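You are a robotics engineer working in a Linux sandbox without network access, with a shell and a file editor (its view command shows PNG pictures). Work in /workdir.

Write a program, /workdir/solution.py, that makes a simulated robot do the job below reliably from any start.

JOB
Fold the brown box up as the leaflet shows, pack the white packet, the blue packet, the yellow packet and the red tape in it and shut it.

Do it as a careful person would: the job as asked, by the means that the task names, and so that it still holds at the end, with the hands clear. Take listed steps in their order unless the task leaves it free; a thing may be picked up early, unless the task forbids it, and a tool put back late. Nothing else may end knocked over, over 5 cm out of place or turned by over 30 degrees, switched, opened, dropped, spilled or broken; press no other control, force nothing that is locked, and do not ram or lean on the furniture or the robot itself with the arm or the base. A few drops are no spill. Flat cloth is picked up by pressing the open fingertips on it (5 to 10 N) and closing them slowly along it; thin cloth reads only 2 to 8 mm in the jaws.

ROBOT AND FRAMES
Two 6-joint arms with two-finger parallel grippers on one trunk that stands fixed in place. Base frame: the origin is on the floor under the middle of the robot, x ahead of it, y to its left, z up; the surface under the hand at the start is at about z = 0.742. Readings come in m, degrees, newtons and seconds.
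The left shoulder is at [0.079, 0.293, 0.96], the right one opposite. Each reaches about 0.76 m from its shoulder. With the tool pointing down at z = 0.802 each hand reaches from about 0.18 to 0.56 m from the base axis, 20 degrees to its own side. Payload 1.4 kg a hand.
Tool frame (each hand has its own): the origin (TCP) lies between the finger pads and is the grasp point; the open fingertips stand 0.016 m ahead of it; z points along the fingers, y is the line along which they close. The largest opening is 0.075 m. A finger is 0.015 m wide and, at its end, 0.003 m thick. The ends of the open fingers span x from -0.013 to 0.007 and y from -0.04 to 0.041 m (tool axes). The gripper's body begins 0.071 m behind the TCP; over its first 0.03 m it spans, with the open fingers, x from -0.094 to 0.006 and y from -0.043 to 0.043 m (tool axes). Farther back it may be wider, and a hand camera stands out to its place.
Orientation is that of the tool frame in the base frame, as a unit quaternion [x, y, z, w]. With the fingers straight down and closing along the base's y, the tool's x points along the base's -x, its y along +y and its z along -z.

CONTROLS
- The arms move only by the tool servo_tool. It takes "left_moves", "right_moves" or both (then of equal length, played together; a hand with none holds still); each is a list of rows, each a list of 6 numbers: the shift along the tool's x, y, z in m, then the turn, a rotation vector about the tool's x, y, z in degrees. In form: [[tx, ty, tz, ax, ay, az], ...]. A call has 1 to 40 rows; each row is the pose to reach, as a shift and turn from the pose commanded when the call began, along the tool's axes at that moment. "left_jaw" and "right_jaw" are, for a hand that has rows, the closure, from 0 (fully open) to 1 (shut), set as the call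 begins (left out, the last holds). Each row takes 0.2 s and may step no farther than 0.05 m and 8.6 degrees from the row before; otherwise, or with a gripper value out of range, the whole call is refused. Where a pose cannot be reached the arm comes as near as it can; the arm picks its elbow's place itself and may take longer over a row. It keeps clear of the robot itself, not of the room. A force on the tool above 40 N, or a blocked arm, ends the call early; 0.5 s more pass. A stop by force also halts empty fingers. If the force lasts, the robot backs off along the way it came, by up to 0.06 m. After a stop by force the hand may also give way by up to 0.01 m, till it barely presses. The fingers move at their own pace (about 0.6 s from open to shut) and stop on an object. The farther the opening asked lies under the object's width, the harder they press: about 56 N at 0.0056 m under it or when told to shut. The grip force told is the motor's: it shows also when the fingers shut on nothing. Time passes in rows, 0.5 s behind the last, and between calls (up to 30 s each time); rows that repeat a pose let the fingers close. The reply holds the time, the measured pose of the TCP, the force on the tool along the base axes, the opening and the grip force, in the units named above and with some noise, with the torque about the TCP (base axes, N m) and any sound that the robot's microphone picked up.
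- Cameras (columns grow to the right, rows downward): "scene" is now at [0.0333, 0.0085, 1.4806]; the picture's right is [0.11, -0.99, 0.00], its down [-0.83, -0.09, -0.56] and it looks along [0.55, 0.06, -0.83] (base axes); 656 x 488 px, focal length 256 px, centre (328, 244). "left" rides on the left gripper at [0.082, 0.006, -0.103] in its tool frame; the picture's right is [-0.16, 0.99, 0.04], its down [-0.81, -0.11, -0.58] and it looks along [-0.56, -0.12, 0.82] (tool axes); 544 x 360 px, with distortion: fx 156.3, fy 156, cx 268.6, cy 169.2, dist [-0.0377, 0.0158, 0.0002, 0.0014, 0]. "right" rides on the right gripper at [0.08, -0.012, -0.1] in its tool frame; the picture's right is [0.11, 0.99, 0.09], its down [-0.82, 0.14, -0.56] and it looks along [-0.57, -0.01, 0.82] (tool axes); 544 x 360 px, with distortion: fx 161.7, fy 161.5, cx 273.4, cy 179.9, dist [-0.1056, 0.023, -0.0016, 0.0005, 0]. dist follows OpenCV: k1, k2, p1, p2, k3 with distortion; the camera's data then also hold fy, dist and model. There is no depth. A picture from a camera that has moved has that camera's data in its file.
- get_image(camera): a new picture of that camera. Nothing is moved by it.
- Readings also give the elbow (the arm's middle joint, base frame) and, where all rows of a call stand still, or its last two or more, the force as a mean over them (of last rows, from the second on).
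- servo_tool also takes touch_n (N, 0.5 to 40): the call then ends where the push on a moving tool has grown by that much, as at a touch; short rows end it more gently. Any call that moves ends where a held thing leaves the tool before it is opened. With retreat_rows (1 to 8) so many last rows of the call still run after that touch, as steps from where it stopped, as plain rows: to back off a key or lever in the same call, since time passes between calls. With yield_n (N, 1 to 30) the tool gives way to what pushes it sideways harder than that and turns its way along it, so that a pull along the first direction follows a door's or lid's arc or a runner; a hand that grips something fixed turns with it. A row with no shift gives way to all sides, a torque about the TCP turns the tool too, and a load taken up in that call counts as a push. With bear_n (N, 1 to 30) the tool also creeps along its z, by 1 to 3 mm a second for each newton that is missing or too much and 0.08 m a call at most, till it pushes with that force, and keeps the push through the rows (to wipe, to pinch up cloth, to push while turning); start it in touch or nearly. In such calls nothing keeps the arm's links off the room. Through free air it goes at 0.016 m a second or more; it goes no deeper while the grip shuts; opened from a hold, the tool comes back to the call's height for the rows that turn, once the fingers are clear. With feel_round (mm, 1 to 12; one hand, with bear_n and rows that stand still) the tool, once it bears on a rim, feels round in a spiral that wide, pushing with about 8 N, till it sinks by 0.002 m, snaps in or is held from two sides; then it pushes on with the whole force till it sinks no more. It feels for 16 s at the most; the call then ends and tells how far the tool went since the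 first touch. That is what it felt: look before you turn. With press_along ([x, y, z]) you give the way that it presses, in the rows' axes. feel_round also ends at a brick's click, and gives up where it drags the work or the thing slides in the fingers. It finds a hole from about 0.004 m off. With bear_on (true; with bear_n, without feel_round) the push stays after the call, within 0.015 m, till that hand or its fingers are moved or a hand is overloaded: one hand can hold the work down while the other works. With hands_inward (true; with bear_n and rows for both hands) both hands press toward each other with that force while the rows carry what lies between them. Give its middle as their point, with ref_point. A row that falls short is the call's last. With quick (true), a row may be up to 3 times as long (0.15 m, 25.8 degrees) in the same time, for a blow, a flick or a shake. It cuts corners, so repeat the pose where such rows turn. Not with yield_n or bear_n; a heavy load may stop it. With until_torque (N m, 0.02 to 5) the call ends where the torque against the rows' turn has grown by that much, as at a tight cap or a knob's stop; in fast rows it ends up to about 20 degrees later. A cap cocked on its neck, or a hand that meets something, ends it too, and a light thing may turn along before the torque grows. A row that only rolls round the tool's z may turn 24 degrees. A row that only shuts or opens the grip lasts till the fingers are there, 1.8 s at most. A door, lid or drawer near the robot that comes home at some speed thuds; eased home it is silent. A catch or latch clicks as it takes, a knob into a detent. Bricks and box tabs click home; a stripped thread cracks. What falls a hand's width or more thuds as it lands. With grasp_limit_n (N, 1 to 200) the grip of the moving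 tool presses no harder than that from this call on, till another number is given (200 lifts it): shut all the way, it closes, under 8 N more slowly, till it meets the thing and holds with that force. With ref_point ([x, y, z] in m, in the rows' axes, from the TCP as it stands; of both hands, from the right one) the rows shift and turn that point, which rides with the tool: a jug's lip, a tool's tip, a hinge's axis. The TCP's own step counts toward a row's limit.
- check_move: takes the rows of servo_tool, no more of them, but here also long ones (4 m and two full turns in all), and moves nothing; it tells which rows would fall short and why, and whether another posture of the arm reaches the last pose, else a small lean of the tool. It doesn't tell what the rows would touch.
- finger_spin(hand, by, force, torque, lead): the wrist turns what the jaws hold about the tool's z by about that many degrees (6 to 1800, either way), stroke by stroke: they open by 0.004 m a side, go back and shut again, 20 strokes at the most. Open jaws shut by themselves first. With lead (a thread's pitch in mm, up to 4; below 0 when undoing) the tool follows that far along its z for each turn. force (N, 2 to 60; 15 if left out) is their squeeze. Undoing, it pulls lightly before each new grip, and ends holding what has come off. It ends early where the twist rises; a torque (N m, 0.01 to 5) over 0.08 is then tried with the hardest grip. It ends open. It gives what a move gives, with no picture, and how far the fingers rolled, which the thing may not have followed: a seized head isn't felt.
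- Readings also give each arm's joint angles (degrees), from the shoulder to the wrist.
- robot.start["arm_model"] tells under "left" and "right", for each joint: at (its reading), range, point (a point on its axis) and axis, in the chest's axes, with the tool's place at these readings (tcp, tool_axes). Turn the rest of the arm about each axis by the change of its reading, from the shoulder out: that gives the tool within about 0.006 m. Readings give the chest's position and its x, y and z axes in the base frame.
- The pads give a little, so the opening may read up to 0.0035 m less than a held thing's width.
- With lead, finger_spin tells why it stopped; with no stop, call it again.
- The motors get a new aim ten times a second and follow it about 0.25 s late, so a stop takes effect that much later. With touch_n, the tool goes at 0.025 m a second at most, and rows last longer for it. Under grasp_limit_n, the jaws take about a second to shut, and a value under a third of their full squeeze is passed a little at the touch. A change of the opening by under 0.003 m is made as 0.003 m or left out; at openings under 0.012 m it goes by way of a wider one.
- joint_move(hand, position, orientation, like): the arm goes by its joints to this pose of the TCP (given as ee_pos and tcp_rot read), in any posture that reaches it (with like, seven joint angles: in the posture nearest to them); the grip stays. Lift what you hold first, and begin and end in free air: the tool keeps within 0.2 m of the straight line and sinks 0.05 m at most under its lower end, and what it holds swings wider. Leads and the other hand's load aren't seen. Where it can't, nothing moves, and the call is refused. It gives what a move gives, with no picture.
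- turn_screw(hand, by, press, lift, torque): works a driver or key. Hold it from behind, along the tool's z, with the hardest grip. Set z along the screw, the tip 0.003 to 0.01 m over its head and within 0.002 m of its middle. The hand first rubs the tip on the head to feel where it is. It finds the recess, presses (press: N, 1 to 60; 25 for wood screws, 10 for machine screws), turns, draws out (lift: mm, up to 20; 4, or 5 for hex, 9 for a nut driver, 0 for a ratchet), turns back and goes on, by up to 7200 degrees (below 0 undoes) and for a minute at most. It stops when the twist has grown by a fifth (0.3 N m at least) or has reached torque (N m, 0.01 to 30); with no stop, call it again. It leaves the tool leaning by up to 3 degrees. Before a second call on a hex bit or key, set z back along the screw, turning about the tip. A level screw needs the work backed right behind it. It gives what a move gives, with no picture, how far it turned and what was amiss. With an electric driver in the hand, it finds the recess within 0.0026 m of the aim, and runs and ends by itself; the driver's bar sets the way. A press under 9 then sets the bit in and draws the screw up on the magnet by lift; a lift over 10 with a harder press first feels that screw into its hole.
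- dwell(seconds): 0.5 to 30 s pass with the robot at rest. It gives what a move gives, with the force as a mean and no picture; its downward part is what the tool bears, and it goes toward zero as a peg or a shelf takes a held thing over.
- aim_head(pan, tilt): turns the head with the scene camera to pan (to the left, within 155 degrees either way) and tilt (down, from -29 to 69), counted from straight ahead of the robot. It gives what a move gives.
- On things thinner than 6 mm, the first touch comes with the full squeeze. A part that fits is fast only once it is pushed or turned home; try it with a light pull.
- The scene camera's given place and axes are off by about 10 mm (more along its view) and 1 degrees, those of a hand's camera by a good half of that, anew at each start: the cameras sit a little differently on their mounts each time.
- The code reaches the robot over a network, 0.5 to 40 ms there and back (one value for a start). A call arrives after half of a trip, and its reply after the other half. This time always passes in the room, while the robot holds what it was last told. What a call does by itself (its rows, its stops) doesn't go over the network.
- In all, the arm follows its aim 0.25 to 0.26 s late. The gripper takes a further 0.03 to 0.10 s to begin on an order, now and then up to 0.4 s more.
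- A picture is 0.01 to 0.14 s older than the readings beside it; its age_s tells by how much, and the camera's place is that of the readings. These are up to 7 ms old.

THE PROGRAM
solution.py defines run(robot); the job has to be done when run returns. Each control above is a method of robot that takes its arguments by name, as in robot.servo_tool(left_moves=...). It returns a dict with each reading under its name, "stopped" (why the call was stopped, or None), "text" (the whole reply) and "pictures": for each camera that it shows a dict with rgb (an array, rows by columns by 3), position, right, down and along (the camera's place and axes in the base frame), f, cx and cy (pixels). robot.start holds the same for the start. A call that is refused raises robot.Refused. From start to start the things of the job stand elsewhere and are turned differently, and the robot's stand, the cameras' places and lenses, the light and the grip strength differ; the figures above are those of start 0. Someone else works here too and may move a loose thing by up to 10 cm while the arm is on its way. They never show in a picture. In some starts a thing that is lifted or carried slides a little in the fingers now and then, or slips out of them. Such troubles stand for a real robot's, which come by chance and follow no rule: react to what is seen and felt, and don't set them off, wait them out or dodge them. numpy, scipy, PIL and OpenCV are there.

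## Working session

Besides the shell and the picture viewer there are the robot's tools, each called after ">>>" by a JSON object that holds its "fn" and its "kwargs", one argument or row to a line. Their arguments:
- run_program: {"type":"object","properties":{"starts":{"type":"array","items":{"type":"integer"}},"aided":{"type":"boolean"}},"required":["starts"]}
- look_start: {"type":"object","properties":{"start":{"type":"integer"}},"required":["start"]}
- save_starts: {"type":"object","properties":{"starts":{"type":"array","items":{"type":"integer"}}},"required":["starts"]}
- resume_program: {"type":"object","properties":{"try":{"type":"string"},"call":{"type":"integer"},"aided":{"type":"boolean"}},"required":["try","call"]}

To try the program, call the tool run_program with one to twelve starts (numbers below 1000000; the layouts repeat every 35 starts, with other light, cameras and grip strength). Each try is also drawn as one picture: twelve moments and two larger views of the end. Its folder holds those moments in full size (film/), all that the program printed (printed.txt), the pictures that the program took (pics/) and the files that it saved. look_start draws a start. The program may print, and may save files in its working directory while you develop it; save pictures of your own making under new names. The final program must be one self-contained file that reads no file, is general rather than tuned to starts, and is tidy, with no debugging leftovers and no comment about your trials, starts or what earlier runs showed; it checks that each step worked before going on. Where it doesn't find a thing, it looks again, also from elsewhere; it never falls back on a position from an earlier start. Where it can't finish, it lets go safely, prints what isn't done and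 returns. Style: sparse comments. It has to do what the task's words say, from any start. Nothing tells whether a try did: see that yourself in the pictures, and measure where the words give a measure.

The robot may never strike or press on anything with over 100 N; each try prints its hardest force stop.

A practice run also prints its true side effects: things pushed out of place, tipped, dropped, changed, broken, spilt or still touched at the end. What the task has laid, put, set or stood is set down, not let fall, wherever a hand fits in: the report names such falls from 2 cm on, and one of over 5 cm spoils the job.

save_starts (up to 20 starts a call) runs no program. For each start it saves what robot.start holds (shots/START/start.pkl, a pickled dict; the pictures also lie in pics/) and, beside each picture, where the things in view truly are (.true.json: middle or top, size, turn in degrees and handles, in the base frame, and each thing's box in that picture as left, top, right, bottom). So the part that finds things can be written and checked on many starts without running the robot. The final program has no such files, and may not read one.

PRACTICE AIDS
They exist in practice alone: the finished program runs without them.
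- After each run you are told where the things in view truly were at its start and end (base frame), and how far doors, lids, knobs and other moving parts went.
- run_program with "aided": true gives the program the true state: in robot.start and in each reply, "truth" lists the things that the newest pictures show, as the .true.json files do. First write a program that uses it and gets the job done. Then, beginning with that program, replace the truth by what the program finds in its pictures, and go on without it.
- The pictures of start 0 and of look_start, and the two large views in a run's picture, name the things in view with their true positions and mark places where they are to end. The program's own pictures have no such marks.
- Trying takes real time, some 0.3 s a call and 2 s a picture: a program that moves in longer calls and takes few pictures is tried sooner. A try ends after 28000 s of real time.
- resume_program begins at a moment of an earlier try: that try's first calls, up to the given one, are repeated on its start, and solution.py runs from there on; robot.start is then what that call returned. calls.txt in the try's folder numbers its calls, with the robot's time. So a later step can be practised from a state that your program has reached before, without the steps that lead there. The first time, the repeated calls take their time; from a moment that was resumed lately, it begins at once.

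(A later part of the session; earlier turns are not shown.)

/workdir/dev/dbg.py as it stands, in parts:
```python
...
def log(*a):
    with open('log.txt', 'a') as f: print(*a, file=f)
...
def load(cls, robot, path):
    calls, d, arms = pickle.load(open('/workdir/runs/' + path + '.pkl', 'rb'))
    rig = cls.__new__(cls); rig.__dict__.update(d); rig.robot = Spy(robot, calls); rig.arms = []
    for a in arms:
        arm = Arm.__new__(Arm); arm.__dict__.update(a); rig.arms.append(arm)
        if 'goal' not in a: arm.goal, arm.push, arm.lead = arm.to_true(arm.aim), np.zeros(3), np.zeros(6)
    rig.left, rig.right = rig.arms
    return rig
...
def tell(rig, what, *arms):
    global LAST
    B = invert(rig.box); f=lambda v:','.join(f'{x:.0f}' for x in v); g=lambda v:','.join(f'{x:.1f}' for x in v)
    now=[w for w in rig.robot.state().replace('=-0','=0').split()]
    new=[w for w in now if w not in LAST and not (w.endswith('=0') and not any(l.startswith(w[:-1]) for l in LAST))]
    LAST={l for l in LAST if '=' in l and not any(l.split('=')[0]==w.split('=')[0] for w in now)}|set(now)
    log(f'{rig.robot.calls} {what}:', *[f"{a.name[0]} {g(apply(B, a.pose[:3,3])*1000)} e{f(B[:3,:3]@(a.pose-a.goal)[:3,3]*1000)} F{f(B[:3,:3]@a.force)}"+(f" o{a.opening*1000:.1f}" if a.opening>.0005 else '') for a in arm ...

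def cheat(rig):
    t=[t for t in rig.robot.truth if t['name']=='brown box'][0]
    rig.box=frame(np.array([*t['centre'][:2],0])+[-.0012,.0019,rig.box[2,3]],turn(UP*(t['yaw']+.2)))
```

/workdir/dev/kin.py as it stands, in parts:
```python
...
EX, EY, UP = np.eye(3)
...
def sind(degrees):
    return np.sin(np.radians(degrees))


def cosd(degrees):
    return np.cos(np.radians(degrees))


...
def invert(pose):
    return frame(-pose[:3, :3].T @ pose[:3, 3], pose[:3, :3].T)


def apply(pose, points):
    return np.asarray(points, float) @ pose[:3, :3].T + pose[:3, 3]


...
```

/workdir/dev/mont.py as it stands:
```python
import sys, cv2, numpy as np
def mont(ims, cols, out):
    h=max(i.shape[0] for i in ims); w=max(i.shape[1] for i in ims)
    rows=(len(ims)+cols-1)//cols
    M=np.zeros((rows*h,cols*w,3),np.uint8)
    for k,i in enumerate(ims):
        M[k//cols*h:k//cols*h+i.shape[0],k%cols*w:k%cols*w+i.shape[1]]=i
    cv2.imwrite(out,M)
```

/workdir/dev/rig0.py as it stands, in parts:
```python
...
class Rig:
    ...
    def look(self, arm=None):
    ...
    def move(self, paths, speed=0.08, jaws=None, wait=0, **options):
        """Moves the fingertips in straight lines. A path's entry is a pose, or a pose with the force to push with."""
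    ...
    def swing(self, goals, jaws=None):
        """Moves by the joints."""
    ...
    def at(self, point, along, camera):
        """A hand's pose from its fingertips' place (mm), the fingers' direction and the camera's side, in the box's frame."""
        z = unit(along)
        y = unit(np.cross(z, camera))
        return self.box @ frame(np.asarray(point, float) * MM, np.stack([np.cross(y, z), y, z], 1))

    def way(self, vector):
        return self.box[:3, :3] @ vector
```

```bash
cd /workdir; cat dev/vis0.py dev/rig0.py
```

```text
from arm import *

# ---------------------------------------------------------------- pictures


class View:
    """A picture with its camera."""

    def __init__(self, picture):
        self.rgb = np.asarray(picture["rgb"], np.float32)
        self.focal = np.array([picture["f"], picture.get("fy", picture["f"])])
        self.centre = np.array([picture["cx"], picture["cy"]]) - 0.5
        self.dist = np.array(picture.get("dist", np.zeros(5)), float)
        u, _, v = np.linalg.svd(np.stack([picture["right"], picture["down"], picture["along"]], 1))
        self.given = self.pose = frame(picture["position"], u @ v)
        self.arm = self.hand = self.angles = None
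        self.hidden = np.zeros(self.rgb.shape[:2], np.uint8)

    def pixels(self, local):
        depth = np.maximum(local[..., 2], 1e-3)
        x, y = local[..., 0] / depth, local[..., 1] / depth
        k1, k2, p1, p2, k3 = self.dist
        r = np.minimum(x * x + y * y, 9)
        scale = 1 + r * (k1 + r * (k2 + r * k3))
        return self.centre + self.focal * np.stack([x * scale + 2 * p1 * x * y + p2 * (r + 2 * x * x),
                                                    y * scale + 2 * p2 * x * y + p1 * (r + 2 * y * y)], -1)

    def project(self, points):
        return self.pixels(apply(invert(self.pose), points))

    def shows(self, local, border=4):
        pixels = self.pixels(local)
        framed = np.all((pixels > border) & (pixels < np.array(self.rgb.shape[1::-1]) - border), -1)
        return framed & (local[..., 2] > 0.02) & (np.hypot(local[..., 0], local[..., 1]) < 2 * local[..., 2])


def sample(image, pixels):
    pixels = np.asarray(pixels, np.float32)
    if pixels.ndim == 2:
        return sample(image, pixels[None])[0]
    return cv2.remap(image, pixels[..., 0], pixels[..., 1], cv2.INTER_LINEAR, borderMode=cv2.BORDER_REPLICATE)


HALF_OUTLINE = np.array([
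    [32, -205], [34, -208], [66, -208], [68, -205], [86.3, -205], [88.7, -154.5], [130, -154.5], [141, -133],
    [141, -93], [142.5, -93], [142.5, 93], [141, 93], [141, 131], [130, 151], [88, 152], [100, 157], [112, 168],
    [122, 182], [131, 200], [131, 307], [88, 323], [83.5, 330], [71, 373]])
OUTLINE = np.vstack([HALF_OUTLINE, (HALF_OUTLINE * [-1, 1])[::-1]])


def rim(polygon, step=5):
    """Points (mm) along a counter-clockwise polygon, with the directions of its edges."""
    points, ways = [], []
    for a, b in zip(polygon, np.roll(polygon, -1, 0)):
        count = int(np.linalg.norm(b - a) / step)
        for k in range(count if count > 1 else 0):
            points.append([*(a + (b - a) * (k + 0.5) / count), 0])
            ways.append([*unit(b - a), 0])
    return np.array(points), np.array(ways)


def top_view(view, height, x_range, y_range, step):
    xs, ys = np.meshgrid(np.arange(*x_range, step), np.arange(*y_range, step), indexing="ij")
    points = np.stack([xs, ys, np.full_like(xs, height)], -1)
    return sample(view.rgb, view.project(points)), points


def search_blank(view, height):
    """The rough pose of the flat blank anywhere in the view, and how well its outline matches."""
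    step = 0.004
    image, points = top_view(view, height, (-0.2, 1.1), (-0.95, 0.85), step)
    warmth = cv2.GaussianBlur((image[..., 0] - image[..., 2]) / (image.sum(2) + 30), (0, 0), 1.5)
    slope = np.stack(np.gradient(warmth), -1)
    slope /= np.linalg.norm(slope, axis=2, keepdims=True) + 0.01
    edge, ways = rim(OUTLINE, 8)
    middle, best = np.array([0, 80, 0]), (-1, None)
    for yaw in range(0, 360, 2):
        axes = turn(yaw * UP)
        cells = np.round((edge - middle) @ axes.T * MM / step).astype(int) + 80
        score = sum(slope[i:i - 161, j:j - 161] @ inward[:2].astype(np.float32)
                    for (i, j, _), inward in zip(cells, np.cross(UP, ways) @ axes.T)) / len(cells)
        i, j = np.unravel_index(score.argmax(), score.shape)
        if score[i, j] > best[0]:
            best = score[i, j], frame(points[i + 80, j + 80] - axes @ middle * MM, axes)
    return best[1], best[0]


def trace_blank(view, box, reaches):
    """Fits the flat blank's outline. Gives its pose in the camera's frame with the covariance, or None."""
    pose = invert(view.pose) @ box
    inner = apply(pose, [[x, y, 0] for x in np.linspace(-0.06, 0.06, 9) for y in np.linspace(-0.15, 0.3, 30)])
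    if view.shows(inner).sum() < 20:
        return None
    colours = sample(view.rgb, view.pixels(inner[view.shows(inner)]))
    card = np.median(colours[colours.sum(1) >= 0.6 * np.percentile(colours.sum(1), 85)], 0)
    warmth = (view.rgb[..., 0] - view.rgb[..., 2]) / max(card[0] - card[2], 20)
    points, ways = rim(OUTLINE)
    points = (points + 1.5 * UP) * MM
    for reach in reaches:
        local = apply(pose, points)
        pixels = view.pixels(local)
        along = unit(view.pixels(apply(pose, points + ways * MM)) - pixels)
        normals = along[:, ::-1] * [-1, 1]
        steps = np.arange(-reach - 2, reach + 2.1, 0.5)
        lines = pixels[:, None] + steps[:, None] * normals[:, None]
        profile = sum(sample(warmth, lines + k * along[:, None]) for k in (-1, 0, 1)) / 3
        fall = -2 * ndimage.gaussian_filter1d(profile, 1.5, axis=1, order=1)
        peak, row = fall[:, 4:-4].argmax(1) + 4, np.arange(len(points))
        before, top, after = fall[row, peak - 1], fall[row, peak], fall[row, peak + 1]
        shift = steps[peak] + 0.25 * np.clip((before - after) / (before - 2 * top + after - 1e-9), -2, 2)
        found = pixels + shift[:, None] * normals
        good = view.shows(local) & (top > 0.1) & (top >= before) & (top >= after) & (sample(view.hidden, found) == 0)
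        if good.sum() < 60:
            return None
        trace = points[good], found[good], normals[good]
        fit = least_squares(lambda x: np.r_[misfit(view, nudge(x) @ pose, trace), x[:3] * reach * 0.03],
                            np.zeros(6), loss="cauchy", f_scale=max(reach / 6, 0.4))
        pose = nudge(fit.x) @ pose
    close = np.abs(misfit(view, pose, trace)) < 0.7
    if close.sum() < max(60, 0.6 * (view.shows(local) & (sample(view.hidden, pixels) == 0)).sum()):
        return None
    slopes = np.stack([misfit(view, nudge(0.1 * e) @ pose, trace) - misfit(view, pose, trace) for e in np.eye(6)], 1)
    return pose, np.linalg.inv(100 * slopes[close].T @ slopes[close])


def misfit(view, pose, trace):
    points, found, normals = trace
    return ((view.pixels(apply(pose, points)) - found) * normals).sum(1)


def six(pose):
    return np.r_[pose[:3, 3] / MM, turn_vector(pose[:3, :3])]


PLAY = np.array([0.12, 0.06, 0.06, 0.15, 0.15, 0.2])


def calibrate(arms, box, traced):
    """Fits the arms' errors, the cameras' mounts and the blank's pose to the traced views."""
    arm_spread = [1, 0.6, 0.6, 2.5, 2, 4, 3, 4, 9, 0.4, 0.3, 0.3, 8, 8, 8, 0.3, 0.7, 0.05]
    spread = np.array(2 * arm_spread + [8, 8, 18, 1, 1, 1] + [40, 40, 15, 5])

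    def camera(view, head, play=0):
        arm = view.arm
        if arm is None:
            return view.given @ head
        return arm.foot @ arm.forward(view.angles + arm.offsets + play) @ arm.bracket @ arm.mount

    weights = []
    for view, (_, doubt) in traced:
        still = camera(view, np.eye(4))
        moves = np.array([six(invert(camera(view, np.eye(4), play)) @ still) for play in np.diag(PLAY)])
        weights.append(np.linalg.cholesky(np.linalg.inv(doubt + moves.T @ moves)).T)

    def misses(x):
        x = x * spread
        for arm, part in zip(arms, (x[:18], x[18:36])):
            foot = frame(arm.points[0] - 0.03 * UP)
            arm.offsets, arm.mount = part[:6], nudge(part[6:12])
            arm.foot = foot @ nudge(part[12:] + [0, 0, 0, 0, -0.9, 0]) @ invert(foot)
        head, place = nudge(x[36:42]), box @ nudge([*x[42:45], 0, 0, x[45]])
        return head, place, np.array([weight @ six(invert(camera(view, head)) @ place @ invert(seen))
                                      for weight, (view, (seen, _)) in zip(weights, traced)])

    def residuals(x):
        seen, middle = misses(x)[2].ravel(), frame([0.35, 0, 0.8], DOWN)
        return np.concatenate([seen, x] + [(arm.to_true(middle) - middle)[:3, 3] / 0.006 for arm in arms])

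    x = least_squares(residuals, np.zeros(len(spread)), loss="soft_l1", f_scale=3).x
    return *misses(x), x * spread
from vis0 import *

# ---------------------------------------------------------------- robot

FINGER = np.array([[3, 0, 0], [-4, 0, 0], [3, 3, 0], [-4, 3, 0], [8, 0, -70], [8, 34, -70], [-35, 0, -70], [-35, 28, -70], [5, 5, -90], [-60, 0, -90]]) * MM
PALM = np.array([[x, y, z] for x in (-94, 8) for y in (-48, 48) for z in (-85, -125)]) * MM


class Rig:
    def __init__(self, robot):
        self.robot = robot
        start = robot.start
        self.arms = [Arm(name, start["arm_model"][name], start["chest position"]) for name in ("left", "right")]
        self.left, self.right = self.arms
        self.head = np.eye(4)
        self.note(start)
        for arm in self.arms:
            arm.aim = arm.goal = arm.read
            arm.bracket = invert(arm.read) @ View(start["pictures"][arm.name]).given

    def note(self, reply):
        for arm in self.arms:
            axes = Rotation.from_quat(reply[arm.name + "_tcp_rot"]).as_matrix()
            arm.read = frame(reply[arm.name + "_ee_pos"], axes) @ TIP
            arm.opening, arm.force = reply[arm.name + "_opening"], np.array(reply[arm.name + "_wrist_force"])
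        return reply

    def look(self, arm=None):
        name = arm.name if arm else "scene"
        view = View(self.robot.get_image(camera=name)["pictures"][name])
        if arm is None:
            view.pose = view.given @ self.head
            return view
        read = view.given @ invert(arm.bracket)
        angles = arm.inverse(read)[0]
        view.arm, view.bracket, view.angles = arm, arm.bracket, angles + arm.sag(angles)
        view.pose = arm.to_true(read) @ arm.bracket @ arm.mount
        to_camera = invert(arm.bracket @ arm.mount)
        for body in (PALM, FINGER + EY * arm.opening / 2, (FINGER + EY * arm.opening / 2) * [1, -1, 1]):
            cv2.fillConvexPoly(view.hidden, cv2.convexHull(view.pixels(apply(to_camera, body)).astype(np.int32)), 1)
        view.hidden = cv2.dilate(view.hidden, np.ones((15, 15), np.uint8))
        return view

    def jump(self, arm, pose):
        tcp = arm.forward(arm.motors(pose)[0]) @ invert(TIP)
        self.note(self.robot.joint_move(hand=arm.name, position=tcp[:3, 3].tolist(),
                                        orientation=Rotation.from_matrix(tcp[:3, :3]).as_quat().tolist()))
        arm.aim, arm.goal = tcp @ TIP, pose

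    def send(self, rows, jaws=None, **options):
        """Plays rows of motor-side poses."""
        count = max(len(r) for r in rows.values())
        rows = {arm: r + [r[-1]] * (count - len(r)) for arm, r in rows.items()}
        for first in range(0, count, 40):
            call = dict(options)
            for arm, poses in rows.items():
                steps = [TIP @ invert(arm.aim) @ pose @ invert(TIP) for pose in poses[first:first + 40]]
                call[arm.name + "_moves"] = [[*map(float, s[:3, 3]), *map(float, turn_vector(s[:3, :3]))] for s in steps]
                if jaws and arm in jaws:
                    call[arm.name + "_jaw"] = float(np.clip(1 - jaws[arm] / 0.075, 0, 1))
            reply = self.note(self.robot.servo_tool(**call))
            short = reply["stopped"] or "out of reach" in reply["text"]
            for arm, poses in rows.items():
                arm.aim = poses[first:first + 40][-1]
                if short:
                    arm.aim, arm.goal, arm.push = arm.read, arm.pose, np.zeros(3)
            self.robot.moved(self, {a: p[first:first + 40] for a, p in rows.items()}, reply)
            if short:
                break
        return reply

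    def move(self, paths, speed=0.08, jaws=None, wait=0, **options):
        """Moves the fingertips in straight lines. A path's entry is a pose, or a pose with the force to push with."""
        paths = {arm: [(arm.goal, arm.push)] + [w if isinstance(w, tuple) else (w, np.zeros(3))
                                                for w in (p if isinstance(p, list) else [p])] for arm, p in paths.items()}
        rows, last = {arm: [] for arm in paths}, {arm: arm.motors(arm.goal)[0] for arm in paths}
        for k in range(1, max(map(len, paths.values()))):
            legs = {arm: (*p[min(k - 1, len(p) - 1)], *p[min(k, len(p) - 1)]) for arm, p in paths.items()}
            count = int(1 + max(max(gap(a, b)[0] / (0.2 * speed), gap(a, b)[1] / 7 + np.linalg.norm(f - g) / 4)
                                for a, f, b, g in legs.values()))
            for arm, (a, f, b, g) in legs.items():
                for share in np.arange(1, count + 1) / count:
                    arm.goal, arm.push = blend(a, b, share), f + share * (g - f)
                    angles, give = arm.motors(arm.goal, arm.push)
                    arm.lead, last[arm] = np.clip(arm.lead + 2 * (angles - last[arm]), -FRICTION, FRICTION), angles
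                    rows[arm].append(arm.forward(angles + give + arm.lead))
        return self.send({arm: r + r[-1:] * wait for arm, r in rows.items()}, jaws, **options)

    def swing(self, goals, jaws=None):
        """Moves by the joints."""
        rows = {}
        for arm, pose in goals.items():
            a, b = arm.inverse(arm.aim)[0], arm.motors(pose)[0]
            arm.goal, arm.push, arm.lead = pose, np.zeros(3), np.clip(b - a, -FRICTION, FRICTION)
            for count in range(2, 200, 2):
                poses = [arm.forward(a + (b + arm.lead - a) * k / count) for k in range(count + 1)]
                if all(np.all(np.less(gap(p, q), (0.04, 8))) for p, q in zip(poses, poses[1:])):
                    break
            rows[arm] = poses[1:] + poses[-1:]
        return self.send(rows, jaws)

    def settle(self, arm, pose, within=0.001, tries=3):
        for _ in range(tries):
            miss = pose[:3, 3] - arm.pose[:3, 3]
            if np.linalg.norm(miss) < within:
                break
            self.move({arm: frame(miss) @ arm.goal}, wait=1)

    def parked(self, arm):
        side = 1 if arm is self.left else -1
        return frame([0.2, 0.52 * side, 1.0], turn(UP * 55 * side) @ DOWN)

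    def survey_poses(self, arm, box):
        """Poses that show the blank to the hand's camera with the joints set as differently as may be."""
        random, found = np.random.default_rng(0), []
        edge = apply(box, rim(OUTLINE, 15)[0] * MM)
        for _ in range(4000):
            place = apply(box, random.uniform([-0.1, -0.22, 0.09], [0.15, 0.3, 0.17]))
            heading = np.degrees(np.arctan2(*(place - arm.points[0])[1::-1]))
            pitch, lean, roll = random.uniform([-55, -40, -95], [15, 40, 95])
            pose = frame(place, turn(heading * UP) @ turn(pitch * EY) @ turn(lean * EX) @ turn(roll * UP) @ DOWN)
            seen = apply(invert(pose @ arm.bracket), edge)
            x, y = (seen[:, :2] / np.maximum(seen[:, 2:], 1e-3)).T
            if np.mean((np.abs(x) < 1.5) & (y > -0.95) & (y < np.where(np.abs(x) > 0.9, 0.8, 0))) < 0.6:
                continue
            angles, margin = arm.inverse(pose)
            if margin > 6 and apply(pose, [-0.044, 0, -0.18])[0] > 0.2:
                found.append((angles / [20, 25, 30, 25, 25, 60], pose))
            if len(found) == 80:
                break
        chosen = found[:1]
        while len(chosen) < min(7, len(found)):
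            chosen.append(max(found, key=lambda f: min(np.linalg.norm(f[0] - c[0]) for c in chosen)))
        return [pose for _, pose in sorted(chosen, key=lambda c: c[0][5])]

    def survey(self):
        for arm in self.arms:
            self.jump(arm, self.parked(arm))
        self.robot.aim_head(pan=-15, tilt=60)
        scene = self.look()
        box, score = search_blank(scene, 0.7435)
        views = [scene]
        for arm in self.arms:
            for pose in self.survey_poses(arm, box):
                self.swing({arm: pose})
                views.append(self.look(arm))
            self.swing({arm: self.parked(arm)})
        for reaches in ((30, 25, 16, 10, 6, 3, 2), (12, 6, 3, 2, 2)):
            traced = [(view, trace_blank(self.place(view), box, reaches if view.arm else (5, 3, 2))) for view in views]
            self.head, box, misses, x = calibrate(self.arms, box, [t for t in traced if t[1]])
        self.box = box
        log('survey', sum(t[1] is not None for t in traced), np.abs(misses).max(), '\n', x[:18], '\n', x[18:36], '\n', x[36:42], self.box[:3, 3] * 1000, turn_vector(self.box[:3, :3]))

    def place(self, view):
        arm = view.arm
        view.pose = view.given @ self.head if arm is None else \
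            arm.to_true(view.given @ invert(arm.bracket)) @ arm.bracket @ arm.mount
        return view

    def at(self, point, along, camera):
        """A hand's pose from its fingertips' place (mm), the fingers' direction and the camera's side, in the box's frame."""
        z = unit(along)
        y = unit(np.cross(z, camera))
        return self.box @ frame(np.asarray(point, float) * MM, np.stack([np.cross(y, z), y, z], 1))

    def way(self, vector):
        return self.box[:3, :3] @ vector
```

```bash
cd /workdir; cat dev/dbg.py dev/x2.py dev/build.py dev/show.py
```

```text
from rig0 import *
import pickle, os, re
np.set_printoptions(precision=1, suppress=True, linewidth=220)
def log(*a):
    with open('log.txt', 'a') as f: print(*a, file=f)
SHORT={'right side':'Rs','left side':'Ls','right front ear':'RFe','left front ear':'LFe','right back ear':'RBe','left back ear':'LBe','front wall':'fw','wall top':'top','inner wall':'in','back wall':'bw','lid':'lid','right lid wing':'Rw','left lid wing':'Lw','lid flap':'flap'}
STRICT=True
class Spy:
    def __init__(self, robot, calls=0):
        self.r, self.calls, self.start, self.Refused, self.truth, self.track = robot, calls, robot.start, robot.Refused, robot.start.get('truth'), []
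    def __getattr__(self, name):
        def call(**k):
            self.calls += 1
            reply = getattr(self.r, name)(**k)
            self.truth = reply.get('truth')
            extra = [l for l in reply['text'].split('\n') if not re.match(r'(left|right)(_| joints)|time_s|chest|head|taken', l)]
            if extra or reply['stopped']: log('  #', self.calls, name, reply['stopped'], extra)
            if name == 'get_image':
                os.makedirs('my', exist_ok=True); cv2.imwrite(f'my/{self.calls:03d}_{k["camera"]}.png', reply['pictures'][k['camera']]['rgb'][:, :, ::-1])
            return reply
        return call
    def moved(self, rig, rows, reply):
        for a, p in rows.items():
            self.track.append((self.calls, a.name, np.array([a.inverse(x)[0] for x in p]), a.inverse(a.read)[0], a.force))
        pickle.dump(self.track, open('track.pkl', 'wb'))
        if STRICT and 'out of reach' in reply['text']: raise SystemExit
    def state(self):
        out = []
        for t in self.truth or []:
            if t['name'] == 'brown box': out.insert(0, "box%.0f,%.0f,%.0f/%.0f/%.0f"%(*np.array(t['centre'])*1000,t['yaw'],t['tilt']))
            elif t['name'][10:] in SHORT and 'now' in t: out.append(f"{SHORT[t['name'][10:]]}={t['now']:.0f}")
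        return ' '.join(out[:1] + sorted(o for o in out[1:]))
def save(rig, name):
    robot, rig.robot = rig.robot, None
    pickle.dump((robot.calls, {k: v for k, v in rig.__dict__.items() if k not in ('arms', 'left', 'right')}, [a.__dict__ for a in rig.arms]), open(name + '.pkl', 'wb'))
    rig.robot = robot
    log('== saved', name, 'at call', robot.calls, robot.state())
def load(cls, robot, path):
    calls, d, arms = pickle.load(open('/workdir/runs/' + path + '.pkl', 'rb'))
    rig = cls.__new__(cls); rig.__dict__.update(d); rig.robot = Spy(robot, calls); rig.arms = []
    for a in arms:
        arm = Arm.__new__(Arm); arm.__dict__.update(a); rig.arms.append(arm)
        if 'goal' not in a: arm.goal, arm.push, arm.lead = arm.to_true(arm.aim), np.zeros(3), np.zeros(6)
    rig.left, rig.right = rig.arms
    return rig
LAST=set()
def tell(rig, what, *arms):
    global LAST
    B = invert(rig.box); f=lambda v:','.join(f'{x:.0f}' for x in v); g=lambda v:','.join(f'{x:.1f}' for x in v)
    now=[w for w in rig.robot.state().replace('=-0','=0').split()]
    new=[w for w in now if w not in LAST and not (w.endswith('=0') and not any(l.startswith(w[:-1]) for l in LAST))]
    LAST={l for l in LAST if '=' in l and not any(l.split('=')[0]==w.split('=')[0] for w in now)}|set(now)
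    log(f'{rig.robot.calls} {what}:', *[f"{a.name[0]} {g(apply(B, a.pose[:3,3])*1000)} e{f(B[:3,:3]@(a.pose-a.goal)[:3,3]*1000)} F{f(B[:3,:3]@a.force)}"+(f" o{a.opening*1000:.1f}" if a.opening>.0005 else '') for a in arms], '|', *new)

def cheat(rig):
    t=[t for t in rig.robot.truth if t['name']=='brown box'][0]
    rig.box=frame(np.array([*t['centre'][:2],0])+[-.0012,.0019,rig.box[2,3]],turn(UP*(t['yaw']+.2)))
from dbg import *
def run(robot):
    rig = load(Rig, robot, '007_start21/survey')
    L,R=rig.arms
    hold=lambda z: rig.at([10,60,z],[-.15,.5,-.85],EX)
    rig.swing({L:hold(60)},{L:0}); rig.move({L:hold(10)}); tell(rig,'over',L); rig.move({L:[hold(2),(hold(2),-22*UP)]},speed=.04); tell(rig,'hold',L)
    for lean,jaw in ((25,0),(30,.04),(55,.04)):
        cheat(rig)
        def P(y,z): return rig.at([-40,y,z],[0,-sind(lean),-cosd(lean)],EX)@frame([0,jaw/2,0])
        rig.swing({R:P(381,60)},{R:jaw}); rig.move({R:P(381,8)}); tell(rig,'over',R); rig.move({R:P(381,-1)},speed=.03,wait=1); tell(rig,'down',R)
        for f in (3,7):
            rig.move({R:(P(375,0),rig.way([0,-f,-.5]))},speed=.03); tell(rig,'in',R)
        for z,f in ((1,1),(2,2),(5,3),(15,3)):
            rig.move({R:(P(375,z),rig.way([0,-7,f]))},speed=.03); tell(rig,'up',R)
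        rig.look(R)
        log([(t['name'],t['now']) for t in rig.robot.truth if t.get('now')])
        rig.move({R:[P(385,15),P(385,60)]})
import sys,re
out=[]
for f in sys.argv[1:]:
    t=open(f'/workdir/dev/{f}.py').read()
    t=re.sub(r'(?m)^from \w+ import \*\n','',t)
    out.append(t.strip('\n'))
open('/workdir/solution.py','w').write('\n\n\n'.join(out)+'\n')
import sys,glob,cv2
sys.path.insert(0,'/workdir/dev')
from mont import mont
run=sorted(glob.glob(f'/workdir/runs/{sys.argv[1]}*'))[-1]; F=sorted(glob.glob(run+'/my/*.png'))
if len(sys.argv)>2:
    if ':' in sys.argv[2]: a,b=map(int,sys.argv[2].split(':')); F=[f for f in F if a<=int(f.split('/')[-1][:3])<=b]
    else: F=[f for f in F if int(f.split('/')[-1][:3]) in map(int,sys.argv[2].split(','))]
if len(sys.argv)>3: F=[f for f in F if sys.argv[3] in f]
ims=[]
for f in F:
    im=cv2.imread(f)
    if 'scene' in f and im.shape[0]==488: im=cv2.resize(im[140:340,170:442],None,fx=2,fy=2,interpolation=cv2.INTER_CUBIC)
    elif im.shape[0]==360: im=im[:280].copy()
    cv2.putText(im,f.split('/')[-1][:-4],(2,14),0,.5,(0,255,255),1); ims.append(im)
mont(ims,min(3,len(ims)),'/workdir/view/a.png')
```

View /workdir/start0/pics/000_scene.png

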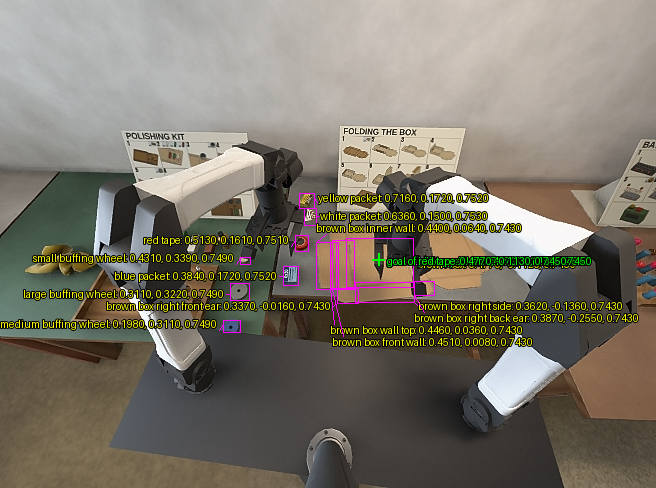

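```bash
cd /workdir; ls view shots/21 shots/21/pics runs/012_start21 runs/012_start21/*; python3 -c "
import json
t=json.load(open('shots/21/pics/000_scene.true.json'))
for x in (t if isinstance(t,list) else t.get('things',t)): print(x)
" | cut -c1-400
```

```text
runs/012_start21/calls.txt
runs/012_start21/film.png
runs/012_start21/log.txt
runs/012_start21/printed.txt
runs/012_start21/solution.py
runs/012_start21/track.pkl

runs/012_start21:
calls.txt
film
film.png
log.txt
my
pics
printed.txt
solution.py
track.pkl

runs/012_start21/film:
00_46s.png
01_51s.png
02_57s.png
03_57s.png
04_63s.png
05_68s.png
06_73s.png
07_78s.png
08_83s.png
09_83s.png
10_89s.png
11_93s.png

runs/012_start21/my:
047_right.png
058_right.png
069_right.png

runs/012_start21/pics:
059_right.json
059_right.png
072_right.json
072_right.png
085_right.json
085_right.png

shots/21:
pics
start.pkl

shots/21/pics:
000_left.json
000_left.png
000_left.true.json
000_right.json
000_right.png
000_right.true.json
000_scene.json
000_scene.png
000_scene.true.json

view:
a.png
b.png
c.png
{'name': 'brown box', 'centre': [0.386, -0.063, 0.75], 'size': [0.183, 0.193, 0.003], 'yaw': 173.0, 'tilt': 0, 'foot_top_z': [0.748, 0.751], 'box': [298, 208, 384, 281]}
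{'name': 'white packet', 'centre': [0.472, 0.172, 0.759], 'size': [0.058, 0.046, 0.022], 'yaw': 78.0, 'tilt': 0, 'foot_top_z': [0.748, 0.77], 'box': [228, 205, 257, 227]}
{'name': 'brown box inside', 'top': [0.386, -0.065, 0.751], 'size': [0.156, 0.156], 'yaw': 173.0}
{'name': 'blue packet', 'centre': [0.594, 0.135, 0.759], 'size': [0.058, 0.042, 0.021], 'yaw': 65.0, 'tilt': 0, 'foot_top_z': [0.748, 0.769], 'box': [245, 164, 273, 187]}
{'name': 'yellow packet', 'centre': [0.4, 0.222, 0.758], 'size': [0.055, 0.036, 0.02], 'yaw': -19.0, 'tilt': 0, 'foot_top_z': [0.748, 0.768], 'box': [208, 231, 233, 257]}
{'name': 'red tape', 'centre': [0.324, 0.18, 0.758], 'size': [0.054, 0.054, 0.019], 'yaw': 21.0, 'tilt': 0, 'foot_top_z': [0.748, 0.767], 'box': [224, 260, 250, 285]}
{'name': 'brown box right side', 'centre': [0.27, -0.05, 0.75], 'moves': 'turns', 'axis': [0.11, 0.99, 0.0], 'pivot': [0.296, -0.053, 0.75], 'now': 0.0, 'shut_open': [90.0, 0.0], 'box': [297, 277, 383, 302]}
{'name': 'brown box right back ear', 'centre': [0.256, -0.171, 0.75], 'handles': [[0.258, -0.193, 0.75]], 'moves': 'turns', 'axis': [-0.99, 0.11, 0.0], 'pivot': [0.259, -0.142, 0.75], 'now': 0.0, 'shut_open': [90.0, 0.0], 'box': [382, 281, 409, 302]}
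{'name': 'brown box inner wall', 'centre': [0.407, 0.115, 0.75], 'handles': [[0.409, 0.132, 0.75]], 'moves': 'turns', 'axis': [0.99, -0.11, 0.0], 'pivot': [0.404, 0.09, 0.75], 'now': 0.0, 'shut_open': [90.0, 0.0], 'box': [251, 209, 281, 275]}
{'name': 'brown box wall top', 'centre': [0.404, 0.087, 0.75], 'moves': 'turns', 'axis': [0.99, -0.11, 0.0], 'pivot': [0.403, 0.083, 0.75], 'now': -0.0, 'shut_open': [90.0, 0.0], 'box': [273, 209, 283, 275]}
{'name': 'brown box right front ear', 'centre': [0.284, 0.072, 0.75], 'handles': [[0.291, 0.094, 0.75]], 'moves': 'turns', 'axis': [0.99, -0.11, 0.0], 'pivot': [0.28, 0.043, 0.75], 'now': -0.0, 'shut_open': [90.0, 0.0], 'box': [271, 277, 299, 298]}
{'name': 'brown box back wall', 'centre': [0.373, -0.185, 0.75], 'moves': 'turns', 'axis': [-0.99, 0.11, 0.0], 'pivot': [0.375, -0.159, 0.75], 'now': -0.0, 'shut_open': [90.0, 0.0], 'box': [383, 212, 407, 281]}
{'name': 'brown box front wall', 'centre': [0.4, 0.058, 0.75], 'moves': 'turns', 'axis': [0.99, -0.11, 0.0], 'pivot': [0.397, 0.033, 0.75], 'now': -0.0, 'shut_open': [90.0, 0.0], 'box': [275, 207, 304, 277]}
{'name': 'small buffing wheel', 'centre': [0.301, 0.381, 0.755], 'size': [0.034, 0.034, 0.014], 'yaw': -74.0, 'tilt': 0, 'foot_top_z': [0.748, 0.762], 'box': [136, 280, 154, 296]}
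{'name': 'knurled nut', 'centre': [0.372, 0.382, 0.756], 'size': [0.027, 0.027, 0.015], 'yaw': 108.0, 'tilt': 0, 'foot_top_z': [0.748, 0.763], 'box': [142, 253, 157, 265]}
{'name': 'large buffing wheel', 'centre': [0.226, 0.389, 0.755], 'size': [0.054, 0.054, 0.014], 'yaw': -97.0, 'tilt': 0, 'foot_top_z': [0.748, 0.762], 'box': [120, 309, 150, 336]}
```

```bash
cd /workdir; cat runs/012_start21/log.txt | cut -c1-200; ls runs/007_start21/my | head -3; python3 -c "
import cv2,glob
im=cv2.imread(sorted(glob.glob('runs/007_start21/my/*scene.png'))[0]); cv2.imwrite('view/a.png',cv2.resize(im[60:400,80:520],None,fx=2,fy=2,interpolation=cv2.INTER_CUBIC))"
```

```text
36 over: l 12.8,61.5,10.0 e3,2,0 F-0,-0,0 | box386,-63,750/173/0
37 hold: l 15.0,53.2,-4.1 e5,-7,-6 F-1,0,26 |
39 over: r -39.1,381.3,7.5 e1,0,-1 F-0,1,0 |
40 down: r -39.6,381.4,0.9 e0,0,2 F-0,1,5 |
41 in: r -38.5,371.4,1.7 e2,-4,2 F-1,5,5 |
42 in: r -37.7,370.1,1.4 e2,-5,1 F2,5,0 |
43 up: r -33.1,343.1,14.2 e7,-32,13 F2,-1,2 | box386,-63,750/174/0
44 up: r -28.7,335.7,20.2 e11,-39,18 F0,-1,-2 |
45 up: r -27.6,333.0,24.3 e12,-42,19 F-1,1,-1 |
46 up: r -29.0,332.5,35.0 e11,-42,20 F-1,0,-1 |
[]
50 over: r -39.2,362.7,17.0 e1,-1,-1 F2,-2,1 o40.0 |
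51 down: r -38.2,362.6,11.4 e2,-1,2 F-0,1,4 o39.8 |
52 in: r -37.2,353.2,12.5 e3,-4,2 F-0,3,2 o40.3 |
53 in: r -36.8,351.8,13.3 e3,-6,3 F-1,8,-0 o40.6 |
54 up: r -36.5,351.7,14.7 e3,-6,4 F-0,7,-0 o40.6 |
55 up: r -36.2,351.6,17.4 e4,-6,5 F2,5,0 o40.6 | lid=1
56 up: r -36.6,351.2,24.3 e3,-7,9 F-1,7,-2 o40.6 | bw=1 lid=2
57 up: r -36.4,350.5,34.6 e4,-7,10 F-3,8,-2 o40.6 | bw=2 lid=3
[('brown box back wall', 1.8), ('brown box lid', 3.1)]
61 over: r -38.5,368.5,21.9 e2,-1,-2 F-3,3,-1 o40.0 | bw=0 lid=0
62 down: r -38.5,369.5,18.4 e2,-0,3 F2,-2,2 o39.8 |
63 in: r -38.2,359.9,18.9 e2,-4,2 F4,-2,2 o40.0 |
64 in: r -38.9,358.6,19.1 e1,-5,3 F-1,6,1 o40.3 |
65 up: r -39.2,356.9,22.9 e1,-7,6 F-1,6,-3 o40.3 |
66 up: r -40.7,337.3,38.2 e-1,-26,20 F1,-1,0 o40.0 |
67 up: r -42.2,336.1,39.9 e-2,-27,19 F-2,1,-1 o40.0 |
68 up: r -44.2,336.6,47.1 e-4,-27,16 F3,-1,0 o40.0 |
[]
004_scene.png
006_left.png
008_left.png
```

View /workdir/view/a.png

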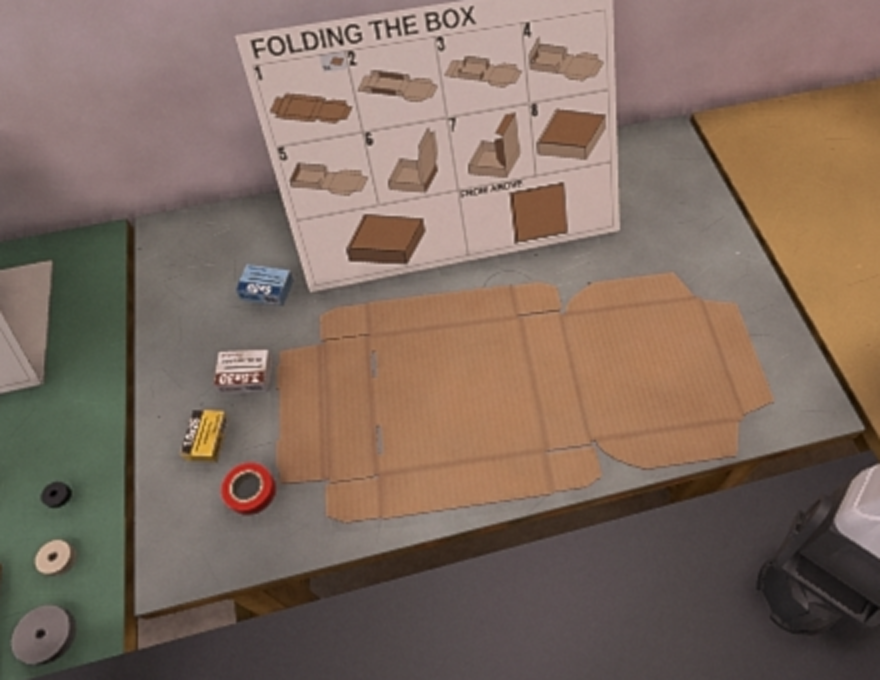

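```bash
cd /workdir/dev; cat > x2.py <<'E'
from dbg import *
def pad(rig, point, inward, lean, jaw, camera):
    inward=np.asarray(inward,float)
    n=cosd(lean)*inward+sind(lean)*UP
    return rig.at(np.asarray(point,float)+n*jaw*500, sind(lean)*inward-cosd(lean)*UP, camera)
def run(robot):
    rig = load(Rig, robot, '007_start21/survey')
    L,R=rig.arms
    hold=lambda z: rig.at([-60,-80,z],[0,.6,-.8],EX)
    rig.swing({L:hold(60)},{L:0}); rig.move({L:hold(10)}); tell(rig,'over',L); rig.move({L:[hold(2),(hold(2),-18*UP)]},speed=.04); tell(rig,'hold',L)
    jaw=.07
    for lean,f,top in ((4,4,20),(10,4,20),(10,7,20),(16,4,20),(10,5,90)):
        cheat(rig)
        P=lambda x,z: pad(rig,[x,10,z],EX,lean,jaw,-EY)
        rig.swing({R:P(-148,50)},{R:jaw}); rig.move({R:P(-148,6)}); rig.move({R:P(-147,-2)},speed=.03,wait=1); tell(rig,f'down {lean} {f}',R)
        rig.move({R:(P(-142.5,-1),rig.way([f,0,-.3]))},speed=.03); tell(rig,'in',R)
        for a in (5,10,20,35,50,70,90):
            if a>top: break
            rig.move({R:(P(-91.5-51*cosd(a),-1+51*sind(a)),rig.way([f*cosd(a),0,-f*sind(a)])*min(1,(95-a)/50))},speed=.03); tell(rig,f'up{a}',R)
        rig.look(R)
        rig.move({R:[P(-150,51*sind(top)),P(-150,70)]}); tell(rig,'off',R)
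    robot.dwell(seconds=10); rig.look(R); tell(rig,'later',R)
E
python3 build.py kin arm vis0 rig0 dbg x2
```

```text
(no output)
```

>>> {"fn": "resume_program", "kwargs": {
  "try": "007_start21",
  "call": 34,
  "aided": true
}}

```text
start 21: the program ran to its end; ended at 63 s after 4 calls; force stops 0; side effects: kit box is still touched; picture: runs/013_start21/film.png
truly, at the start (base frame, m): brown box middle [0.386, -0.063, 0.75], turned 173.0 degrees; white packet middle [0.472, 0.172, 0.759], turned 78.0 degrees; brown box inside top [0.386, -0.065, 0.751], turned 173.0 degrees; blue packet middle [0.594, 0.135, 0.759], turned 65.0 degrees; yellow packet middle [0.4, 0.222, 0.758], turned -19.0 degrees; red tape middle [0.324, 0.18, 0.758], turned 21.0 degrees; brown box right side middle [0.27, -0.05, 0.75], turned to 0.0 degrees (shut 90.0, open 0.0); brown box right back ear middle [0.256, -0.171, 0.75], turned to 0.0 degrees (shut 90.0, open 0.0); brown box inner wall middle [0.407, 0.115, 0.75], turned to 0.0 degrees (shut 90.0, open 0.0); brown box wall top middle [0.404, 0.087, 0.75], turned to -0.0 degrees (shut 90.0, open 0.0); brown box right front ear middle [0.284, 0.072, 0.75], turned to -0.0 degrees (shut 90.0, open 0.0); brown box back wall middle [0.373, -0.185, 0.75], turned to -0.0 degrees (shut 90.0, open 0.0); brown box front wall middle [0.4, 0.058, 0.75], turned to -0.0 degrees (shut 90.0, open 0.0); small buffing wheel middle [0.301, 0.381, 0.755], turned -74.0 degrees; knurled nut middle [0.372, 0.382, 0.756], turned 108.0 degrees; large buffing wheel middle [0.226, 0.389, 0.755], turned -97.0 degrees
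truly, at the end (base frame, m): brown box middle [0.386, -0.063, 0.75], turned 173.0 degrees; white packet middle [0.472, 0.172, 0.759], turned 78.0 degrees; brown box inside top [0.386, -0.065, 0.751], turned 173.0 degrees; blue packet middle [0.594, 0.135, 0.759], turned 65.0 degrees; yellow packet middle [0.4, 0.222, 0.758], turned -19.0 degrees; red tape middle [0.324, 0.18, 0.758], turned 21.0 degrees; brown box front wall middle [0.4, 0.058, 0.75], turned to 0.0 degrees (shut 90.0, open 0.0); brown box left front ear middle [0.517, 0.045, 0.75], turned to 0.0 degrees (shut 90.0, open 0.0); brown box left side middle [0.503, -0.076, 0.75], turned to 0.0 degrees (shut 90.0, open 0.0); brown box wall top middle [0.404, 0.087, 0.75], turned to -0.0 degrees (shut 90.0, open 0.0); brown box inner wall middle [0.407, 0.115, 0.75], turned to -0.0 degrees (shut 90.0, open 0.0); brown box left back ear middle [0.489, -0.197, 0.75], turned to 0.0 degrees (shut 90.0, open 0.0); box leaflet middle [0.665, -0.13, 0.881], turned -91.0 degrees; brown box back wall middle [0.373, -0.185, 0.75], turned to -0.0 degrees (shut 90.0, open 0.0); brown box right front ear middle [0.284, 0.072, 0.75], turned to 0.0 degrees (shut 90.0, open 0.0); brown box right side middle [0.27, -0.05, 0.75], turned to -0.0 degrees (shut 90.0, open 0.0)
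truly, parts that move: brown box right side turns from 90 (shut) to 0 (open) degrees: 0 at the start, 0 to 0 on the way, -0 at the end; brown box right back ear turns from 90 (shut) to 0 (open) degrees: 0 at the start, 0 to 0 on the way, 0 at the end; brown box inner wall turns from 90 (shut) to 0 (open) degrees: 0 at the start, 0 to 0 on the way, -0 at the end; brown box wall top turns from 90 (shut) to 0 (open) degrees: -0 at the start, -0 to -0 on the way, -0 at the end; brown box right front ear turns from 90 (shut) to 0 (open) degrees: -0 at the start, -0 to -0 on the way, 0 at the end; brown box back wall turns from 90 (shut) to 0 (open) degrees: -0 at the start, -0 to -0 on the way, -0 at the end; brown box front wall turns from 90 (shut) to 0 (open) degrees: -0 at the start, -0 to -0 on the way, 0 at the end; brown box lid flap turns from 90 (shut) to 0 (open) degrees: 0 at the start, 0 to 0 on the way, 0 at the end
```

```bash
cd /workdir; cat $(ls -d runs/* | tail -1)/log.txt | cut -c1-200
```

```text
36 over: l -58.6,-78.2,10.5 e1,2,0 F-2,0,0 | box386,-63,750/173/0
37 hold: l -57.2,-82.3,-1.7 e3,-2,-4 F3,-1,22 |
  # 38 servo_tool None ['right hand out of reach, approached as far as the arm can: row 18 (row 18: joint 6 at its end (1 is at the shoulder); short by 0.007 m and 1.0 degrees)']
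```

```bash
cd /workdir/dev; sed -i 's/EX,lean,jaw,-EY/EX,lean,jaw,EY/; s/\[x,10,z\]/[x,35,z]/' x2.py; python3 build.py kin arm vis0 rig0 dbg x2; python3 -c "
import pickle
s=pickle.load(open('../shots/21/start.pkl','rb')); print(s['arm_model']['left'])"
```

```text
{'at': [15.86, 13.42, 0.0, 94.83, 73.1, 89.72, 15.78], 'range': [[-148.0, 173.0], [-88.0, 118.0], [0.0, 0.0], [2.0, 175.0], [-88.0, 88.0], [2.0, 178.0], [-118.0, 118.0]], 'point': [[0.06, 0.3, -0.0409], [0.0792, 0.2945, 0.0], [0.0792, 0.2945, 0.0], [0.1382, 0.2778, 0.2568], [0.3801, 0.209, 0.237], [0.4164, 0.1987, 0.1621], [0.3775, 0.2096, 0.1278]], 'axis': [[0.0, 0.0, -1.0], [0.2733, 0.9619, 0.0], [0.0, 0.0, 0.0], [0.2733, 0.9619, 0.0], [0.2733, 0.9619, 0.0], [0.9617, -0.2732, -0.0235], [0.0239, -0.0018, 0.9997]], 'slides': [False, False, False, False, False, False, False], 'tcp': [0.3304, 0.2099, -0.0021], 'tool_axes': [[-0.9997, 0.0013, 0.0239], [0.0014, 1.0, 0.0017], [-0.0239, 0.0018, -0.9997]]}
```

>>> {"fn": "resume_program", "kwargs": {
  "try": "007_start21",
  "call": 34,
  "aided": true
}}

```text
start 21: the program ran to its end; ended at 89 s after 31 calls; force stops 0; side effects: kit box is still touched; picture: runs/014_start21/film.png
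truly, at the start (base frame, m): brown box middle [0.386, -0.063, 0.75], turned 173.0 degrees; white packet middle [0.472, 0.172, 0.759], turned 78.0 degrees; brown box inside top [0.386, -0.065, 0.751], turned 173.0 degrees; blue packet middle [0.594, 0.135, 0.759], turned 65.0 degrees; yellow packet middle [0.4, 0.222, 0.758], turned -19.0 degrees; red tape middle [0.324, 0.18, 0.758], turned 21.0 degrees; brown box right side middle [0.27, -0.05, 0.75], turned to 0.0 degrees (shut 90.0, open 0.0); brown box right back ear middle [0.256, -0.171, 0.75], turned to 0.0 degrees (shut 90.0, open 0.0); brown box inner wall middle [0.407, 0.115, 0.75], turned to 0.0 degrees (shut 90.0, open 0.0); brown box wall top middle [0.404, 0.087, 0.75], turned to -0.0 degrees (shut 90.0, open 0.0); brown box right front ear middle [0.284, 0.072, 0.75], turned to -0.0 degrees (shut 90.0, open 0.0); brown box back wall middle [0.373, -0.185, 0.75], turned to -0.0 degrees (shut 90.0, open 0.0); brown box front wall middle [0.4, 0.058, 0.75], turned to -0.0 degrees (shut 90.0, open 0.0); small buffing wheel middle [0.301, 0.381, 0.755], turned -74.0 degrees; knurled nut middle [0.372, 0.382, 0.756], turned 108.0 degrees; large buffing wheel middle [0.226, 0.389, 0.755], turned -97.0 degrees
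truly, at the end (base frame, m): brown box middle [0.385, -0.062, 0.75], turned 173.0 degrees; white packet middle [0.472, 0.172, 0.759], turned 78.0 degrees; brown box inside top [0.385, -0.064, 0.751], turned 173.0 degrees; blue packet middle [0.594, 0.135, 0.759], turned 65.0 degrees; yellow packet middle [0.4, 0.222, 0.758], turned -19.0 degrees; red tape middle [0.324, 0.18, 0.758], turned 21.0 degrees; brown box front wall middle [0.401, 0.059, 0.75], turned to 0.0 degrees (shut 90.0, open 0.0); brown box left front ear middle [0.517, 0.045, 0.75], turned to 0.0 degrees (shut 90.0, open 0.0); brown box left side middle [0.502, -0.077, 0.75], turned to 0.0 degrees (shut 90.0, open 0.0); brown box wall top middle [0.404, 0.088, 0.75], turned to -0.0 degrees (shut 90.0, open 0.0); brown box inner wall middle [0.408, 0.116, 0.75], turned to -0.0 degrees (shut 90.0, open 0.0); brown box left back ear middle [0.486, -0.198, 0.75], turned to 0.0 degrees (shut 90.0, open 0.0); box leaflet middle [0.665, -0.13, 0.881], turned -91.0 degrees; brown box back wall middle [0.37, -0.184, 0.75], turned to 0.0 degrees (shut 90.0, open 0.0); brown box right front ear middle [0.285, 0.074, 0.75], turned to 0.0 degrees (shut 90.0, open 0.0); brown box right side middle [0.269, -0.048, 0.75], turned to 0.0 degrees (shut 90.0, open 0.0)
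truly, parts that move: brown box right side turns from 90 (shut) to 0 (open) degrees: 0 at the start, 0 to 0 on the way, 0 at the end; brown box right back ear turns from 90 (shut) to 0 (open) degrees: 0 at the start, 0 to 0 on the way, 0 at the end; brown box inner wall turns from 90 (shut) to 0 (open) degrees: 0 at the start, 0 to 0 on the way, -0 at the end; brown box wall top turns from 90 (shut) to 0 (open) degrees: -0 at the start, -0 to -0 on the way, -0 at the end; brown box right front ear turns from 90 (shut) to 0 (open) degrees: -0 at the start, -0 to -0 on the way, 0 at the end; brown box back wall turns from 90 (shut) to 0 (open) degrees: -0 at the start, -0 to -0 on the way, 0 at the end; brown box front wall turns from 90 (shut) to 0 (open) degrees: -0 at the start, -0 to -0 on the way, 0 at the end; brown box lid flap turns from 90 (shut) to 0 (open) degrees: 0 at the start, 0 to 0 on the way, 0 at the end
```

```bash
cd /workdir; cat $(ls -d runs/* | tail -1)/log.txt | cut -c1-200
```

```text
36 over: l -58.9,-80.0,9.6 e1,-0,-0 F4,-1,1 | box386,-63,750/173/0
37 hold: l -57.3,-81.8,-1.7 e3,-2,-4 F3,-1,22 |
40 down 4 4: r -111.2,33.4,3.6 e1,-2,3 F0,-1,3 o69.9 |
41 in: r -95.1,34.2,5.8 e12,-1,4 F-6,-4,3 o70.2 |
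42 up5: r -80.6,40.4,8.8 e27,5,3 F0,0,0 o69.9 |
43 up10: r -77.6,41.9,10.1 e29,7,-0 F0,0,-1 o69.9 |
44 up20: r -71.0,43.2,11.3 e34,8,-8 F4,3,0 o69.9 |
46 off: r -114.9,35.7,70.8 e0,1,-2 F3,3,-1 o69.9 |
49 down 10 4: r -112.4,34.6,6.8 e0,-0,3 F-1,-1,3 o69.9 |
50 in: r -92.9,34.5,9.5 e15,-0,4 F-6,-3,2 o70.2 |
51 up5: r -80.3,40.8,13.6 e28,6,4 F2,2,-0 o69.9 |
52 up10: r -77.8,40.8,15.0 e29,6,1 F1,0,-0 o69.9 |
53 up20: r -73.8,42.7,16.5 e31,8,-6 F2,1,0 o69.9 |
55 off: r -123.8,30.1,72.6 e-8,-5,-3 F3,2,-1 o69.9 |
58 down 10 7: r -112.3,34.4,7.1 e0,-1,3 F-3,-2,3 o69.9 |
59 in: r -70.0,36.9,12.7 e38,2,8 F-7,-3,2 o70.2 | box385,-62,750/173/0
60 up5: r -57.1,43.7,16.4 e51,9,7 F1,1,1 o69.9 |
61 up10: r -57.6,43.6,18.7 e50,9,5 F1,1,0 o69.9 |
62 up20: r -53.9,43.9,17.4 e51,9,-5 F-1,-1,-0 o69.9 |
64 off: r -122.8,30.9,72.1 e-7,-4,-4 F3,2,-0 o69.9 |
  # 65 servo_tool None ['right hand out of reach, approached as far as the arm can: row 2 (row 2: joint 4 at its end (1 is at the shoulder); short by 0.005 m and 2.0 degrees)']
```

```bash
cd /workdir/dev; cat > x2.py <<'E'
from dbg import *
def pad(rig, point, inward, lean, jaw, camera):
    inward=np.asarray(inward,float)
    n=cosd(lean)*inward+sind(lean)*UP
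    return rig.at(np.asarray(point,float)+n*jaw*500, sind(lean)*inward-cosd(lean)*UP, camera)
def fing(rig,a,s):
    B=invert(rig.box)@a.pose
    log('      finger',apply(B,[[-.0075,s*a.opening/2,0],[.0075,s*a.opening/2,0]]).ravel()*1000)
def run(robot):
    rig = load(Rig, robot, '007_start21/survey')
    L,R=rig.arms
    hold=lambda z: rig.at([-60,-80,z],[0,.6,-.8],EX)
    rig.swing({L:hold(60)},{L:0}); rig.move({L:hold(10)}); tell(rig,'over',L); rig.move({L:[hold(2),(hold(2),-18*UP)]},speed=.04); tell(rig,'hold',L)
    jaw=.07
    for lean,f,top in ((6,4,20),(20,4,20)):
        cheat(rig)
        P=lambda x,z: pad(rig,[x,35,z],EX,lean,jaw,EY)
        s=np.sign((invert(rig.box)@P(0,0))[0,1])*-1
        rig.swing({R:P(-150,40)},{R:jaw}); rig.move({R:P(-150,6)}); rig.move({R:(P(-149,-1),-2*UP)},speed=.03,wait=1); tell(rig,f'down {lean} {f}',R); fing(rig,R,s); rig.look(R)
        for g in (1,2,3,4,5,6,7):
            rig.move({R:(P(-143,-1),rig.way([g,0,-2]))},speed=.03); tell(rig,f'in{g}',R); fing(rig,R,s)
        rig.look(R)
        for a in (0,5,10,20,35,50,70,90):
            if a>top: break
            f=6
            rig.move({R:(P(-91.5-51*cosd(a),-1+51*sind(a)),rig.way([f*cosd(a),0,-f*sind(a)])*min(1,(95-a)/50))},speed=.03); tell(rig,f'up{a}',R); fing(rig,R,s)
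        rig.look(R)
        rig.move({R:[P(-150,51*sind(top)),P(-150,40)]}); tell(rig,'off',R)
E
python3 build.py kin arm vis0 rig0 dbg x2
```

```text
(no output)
```

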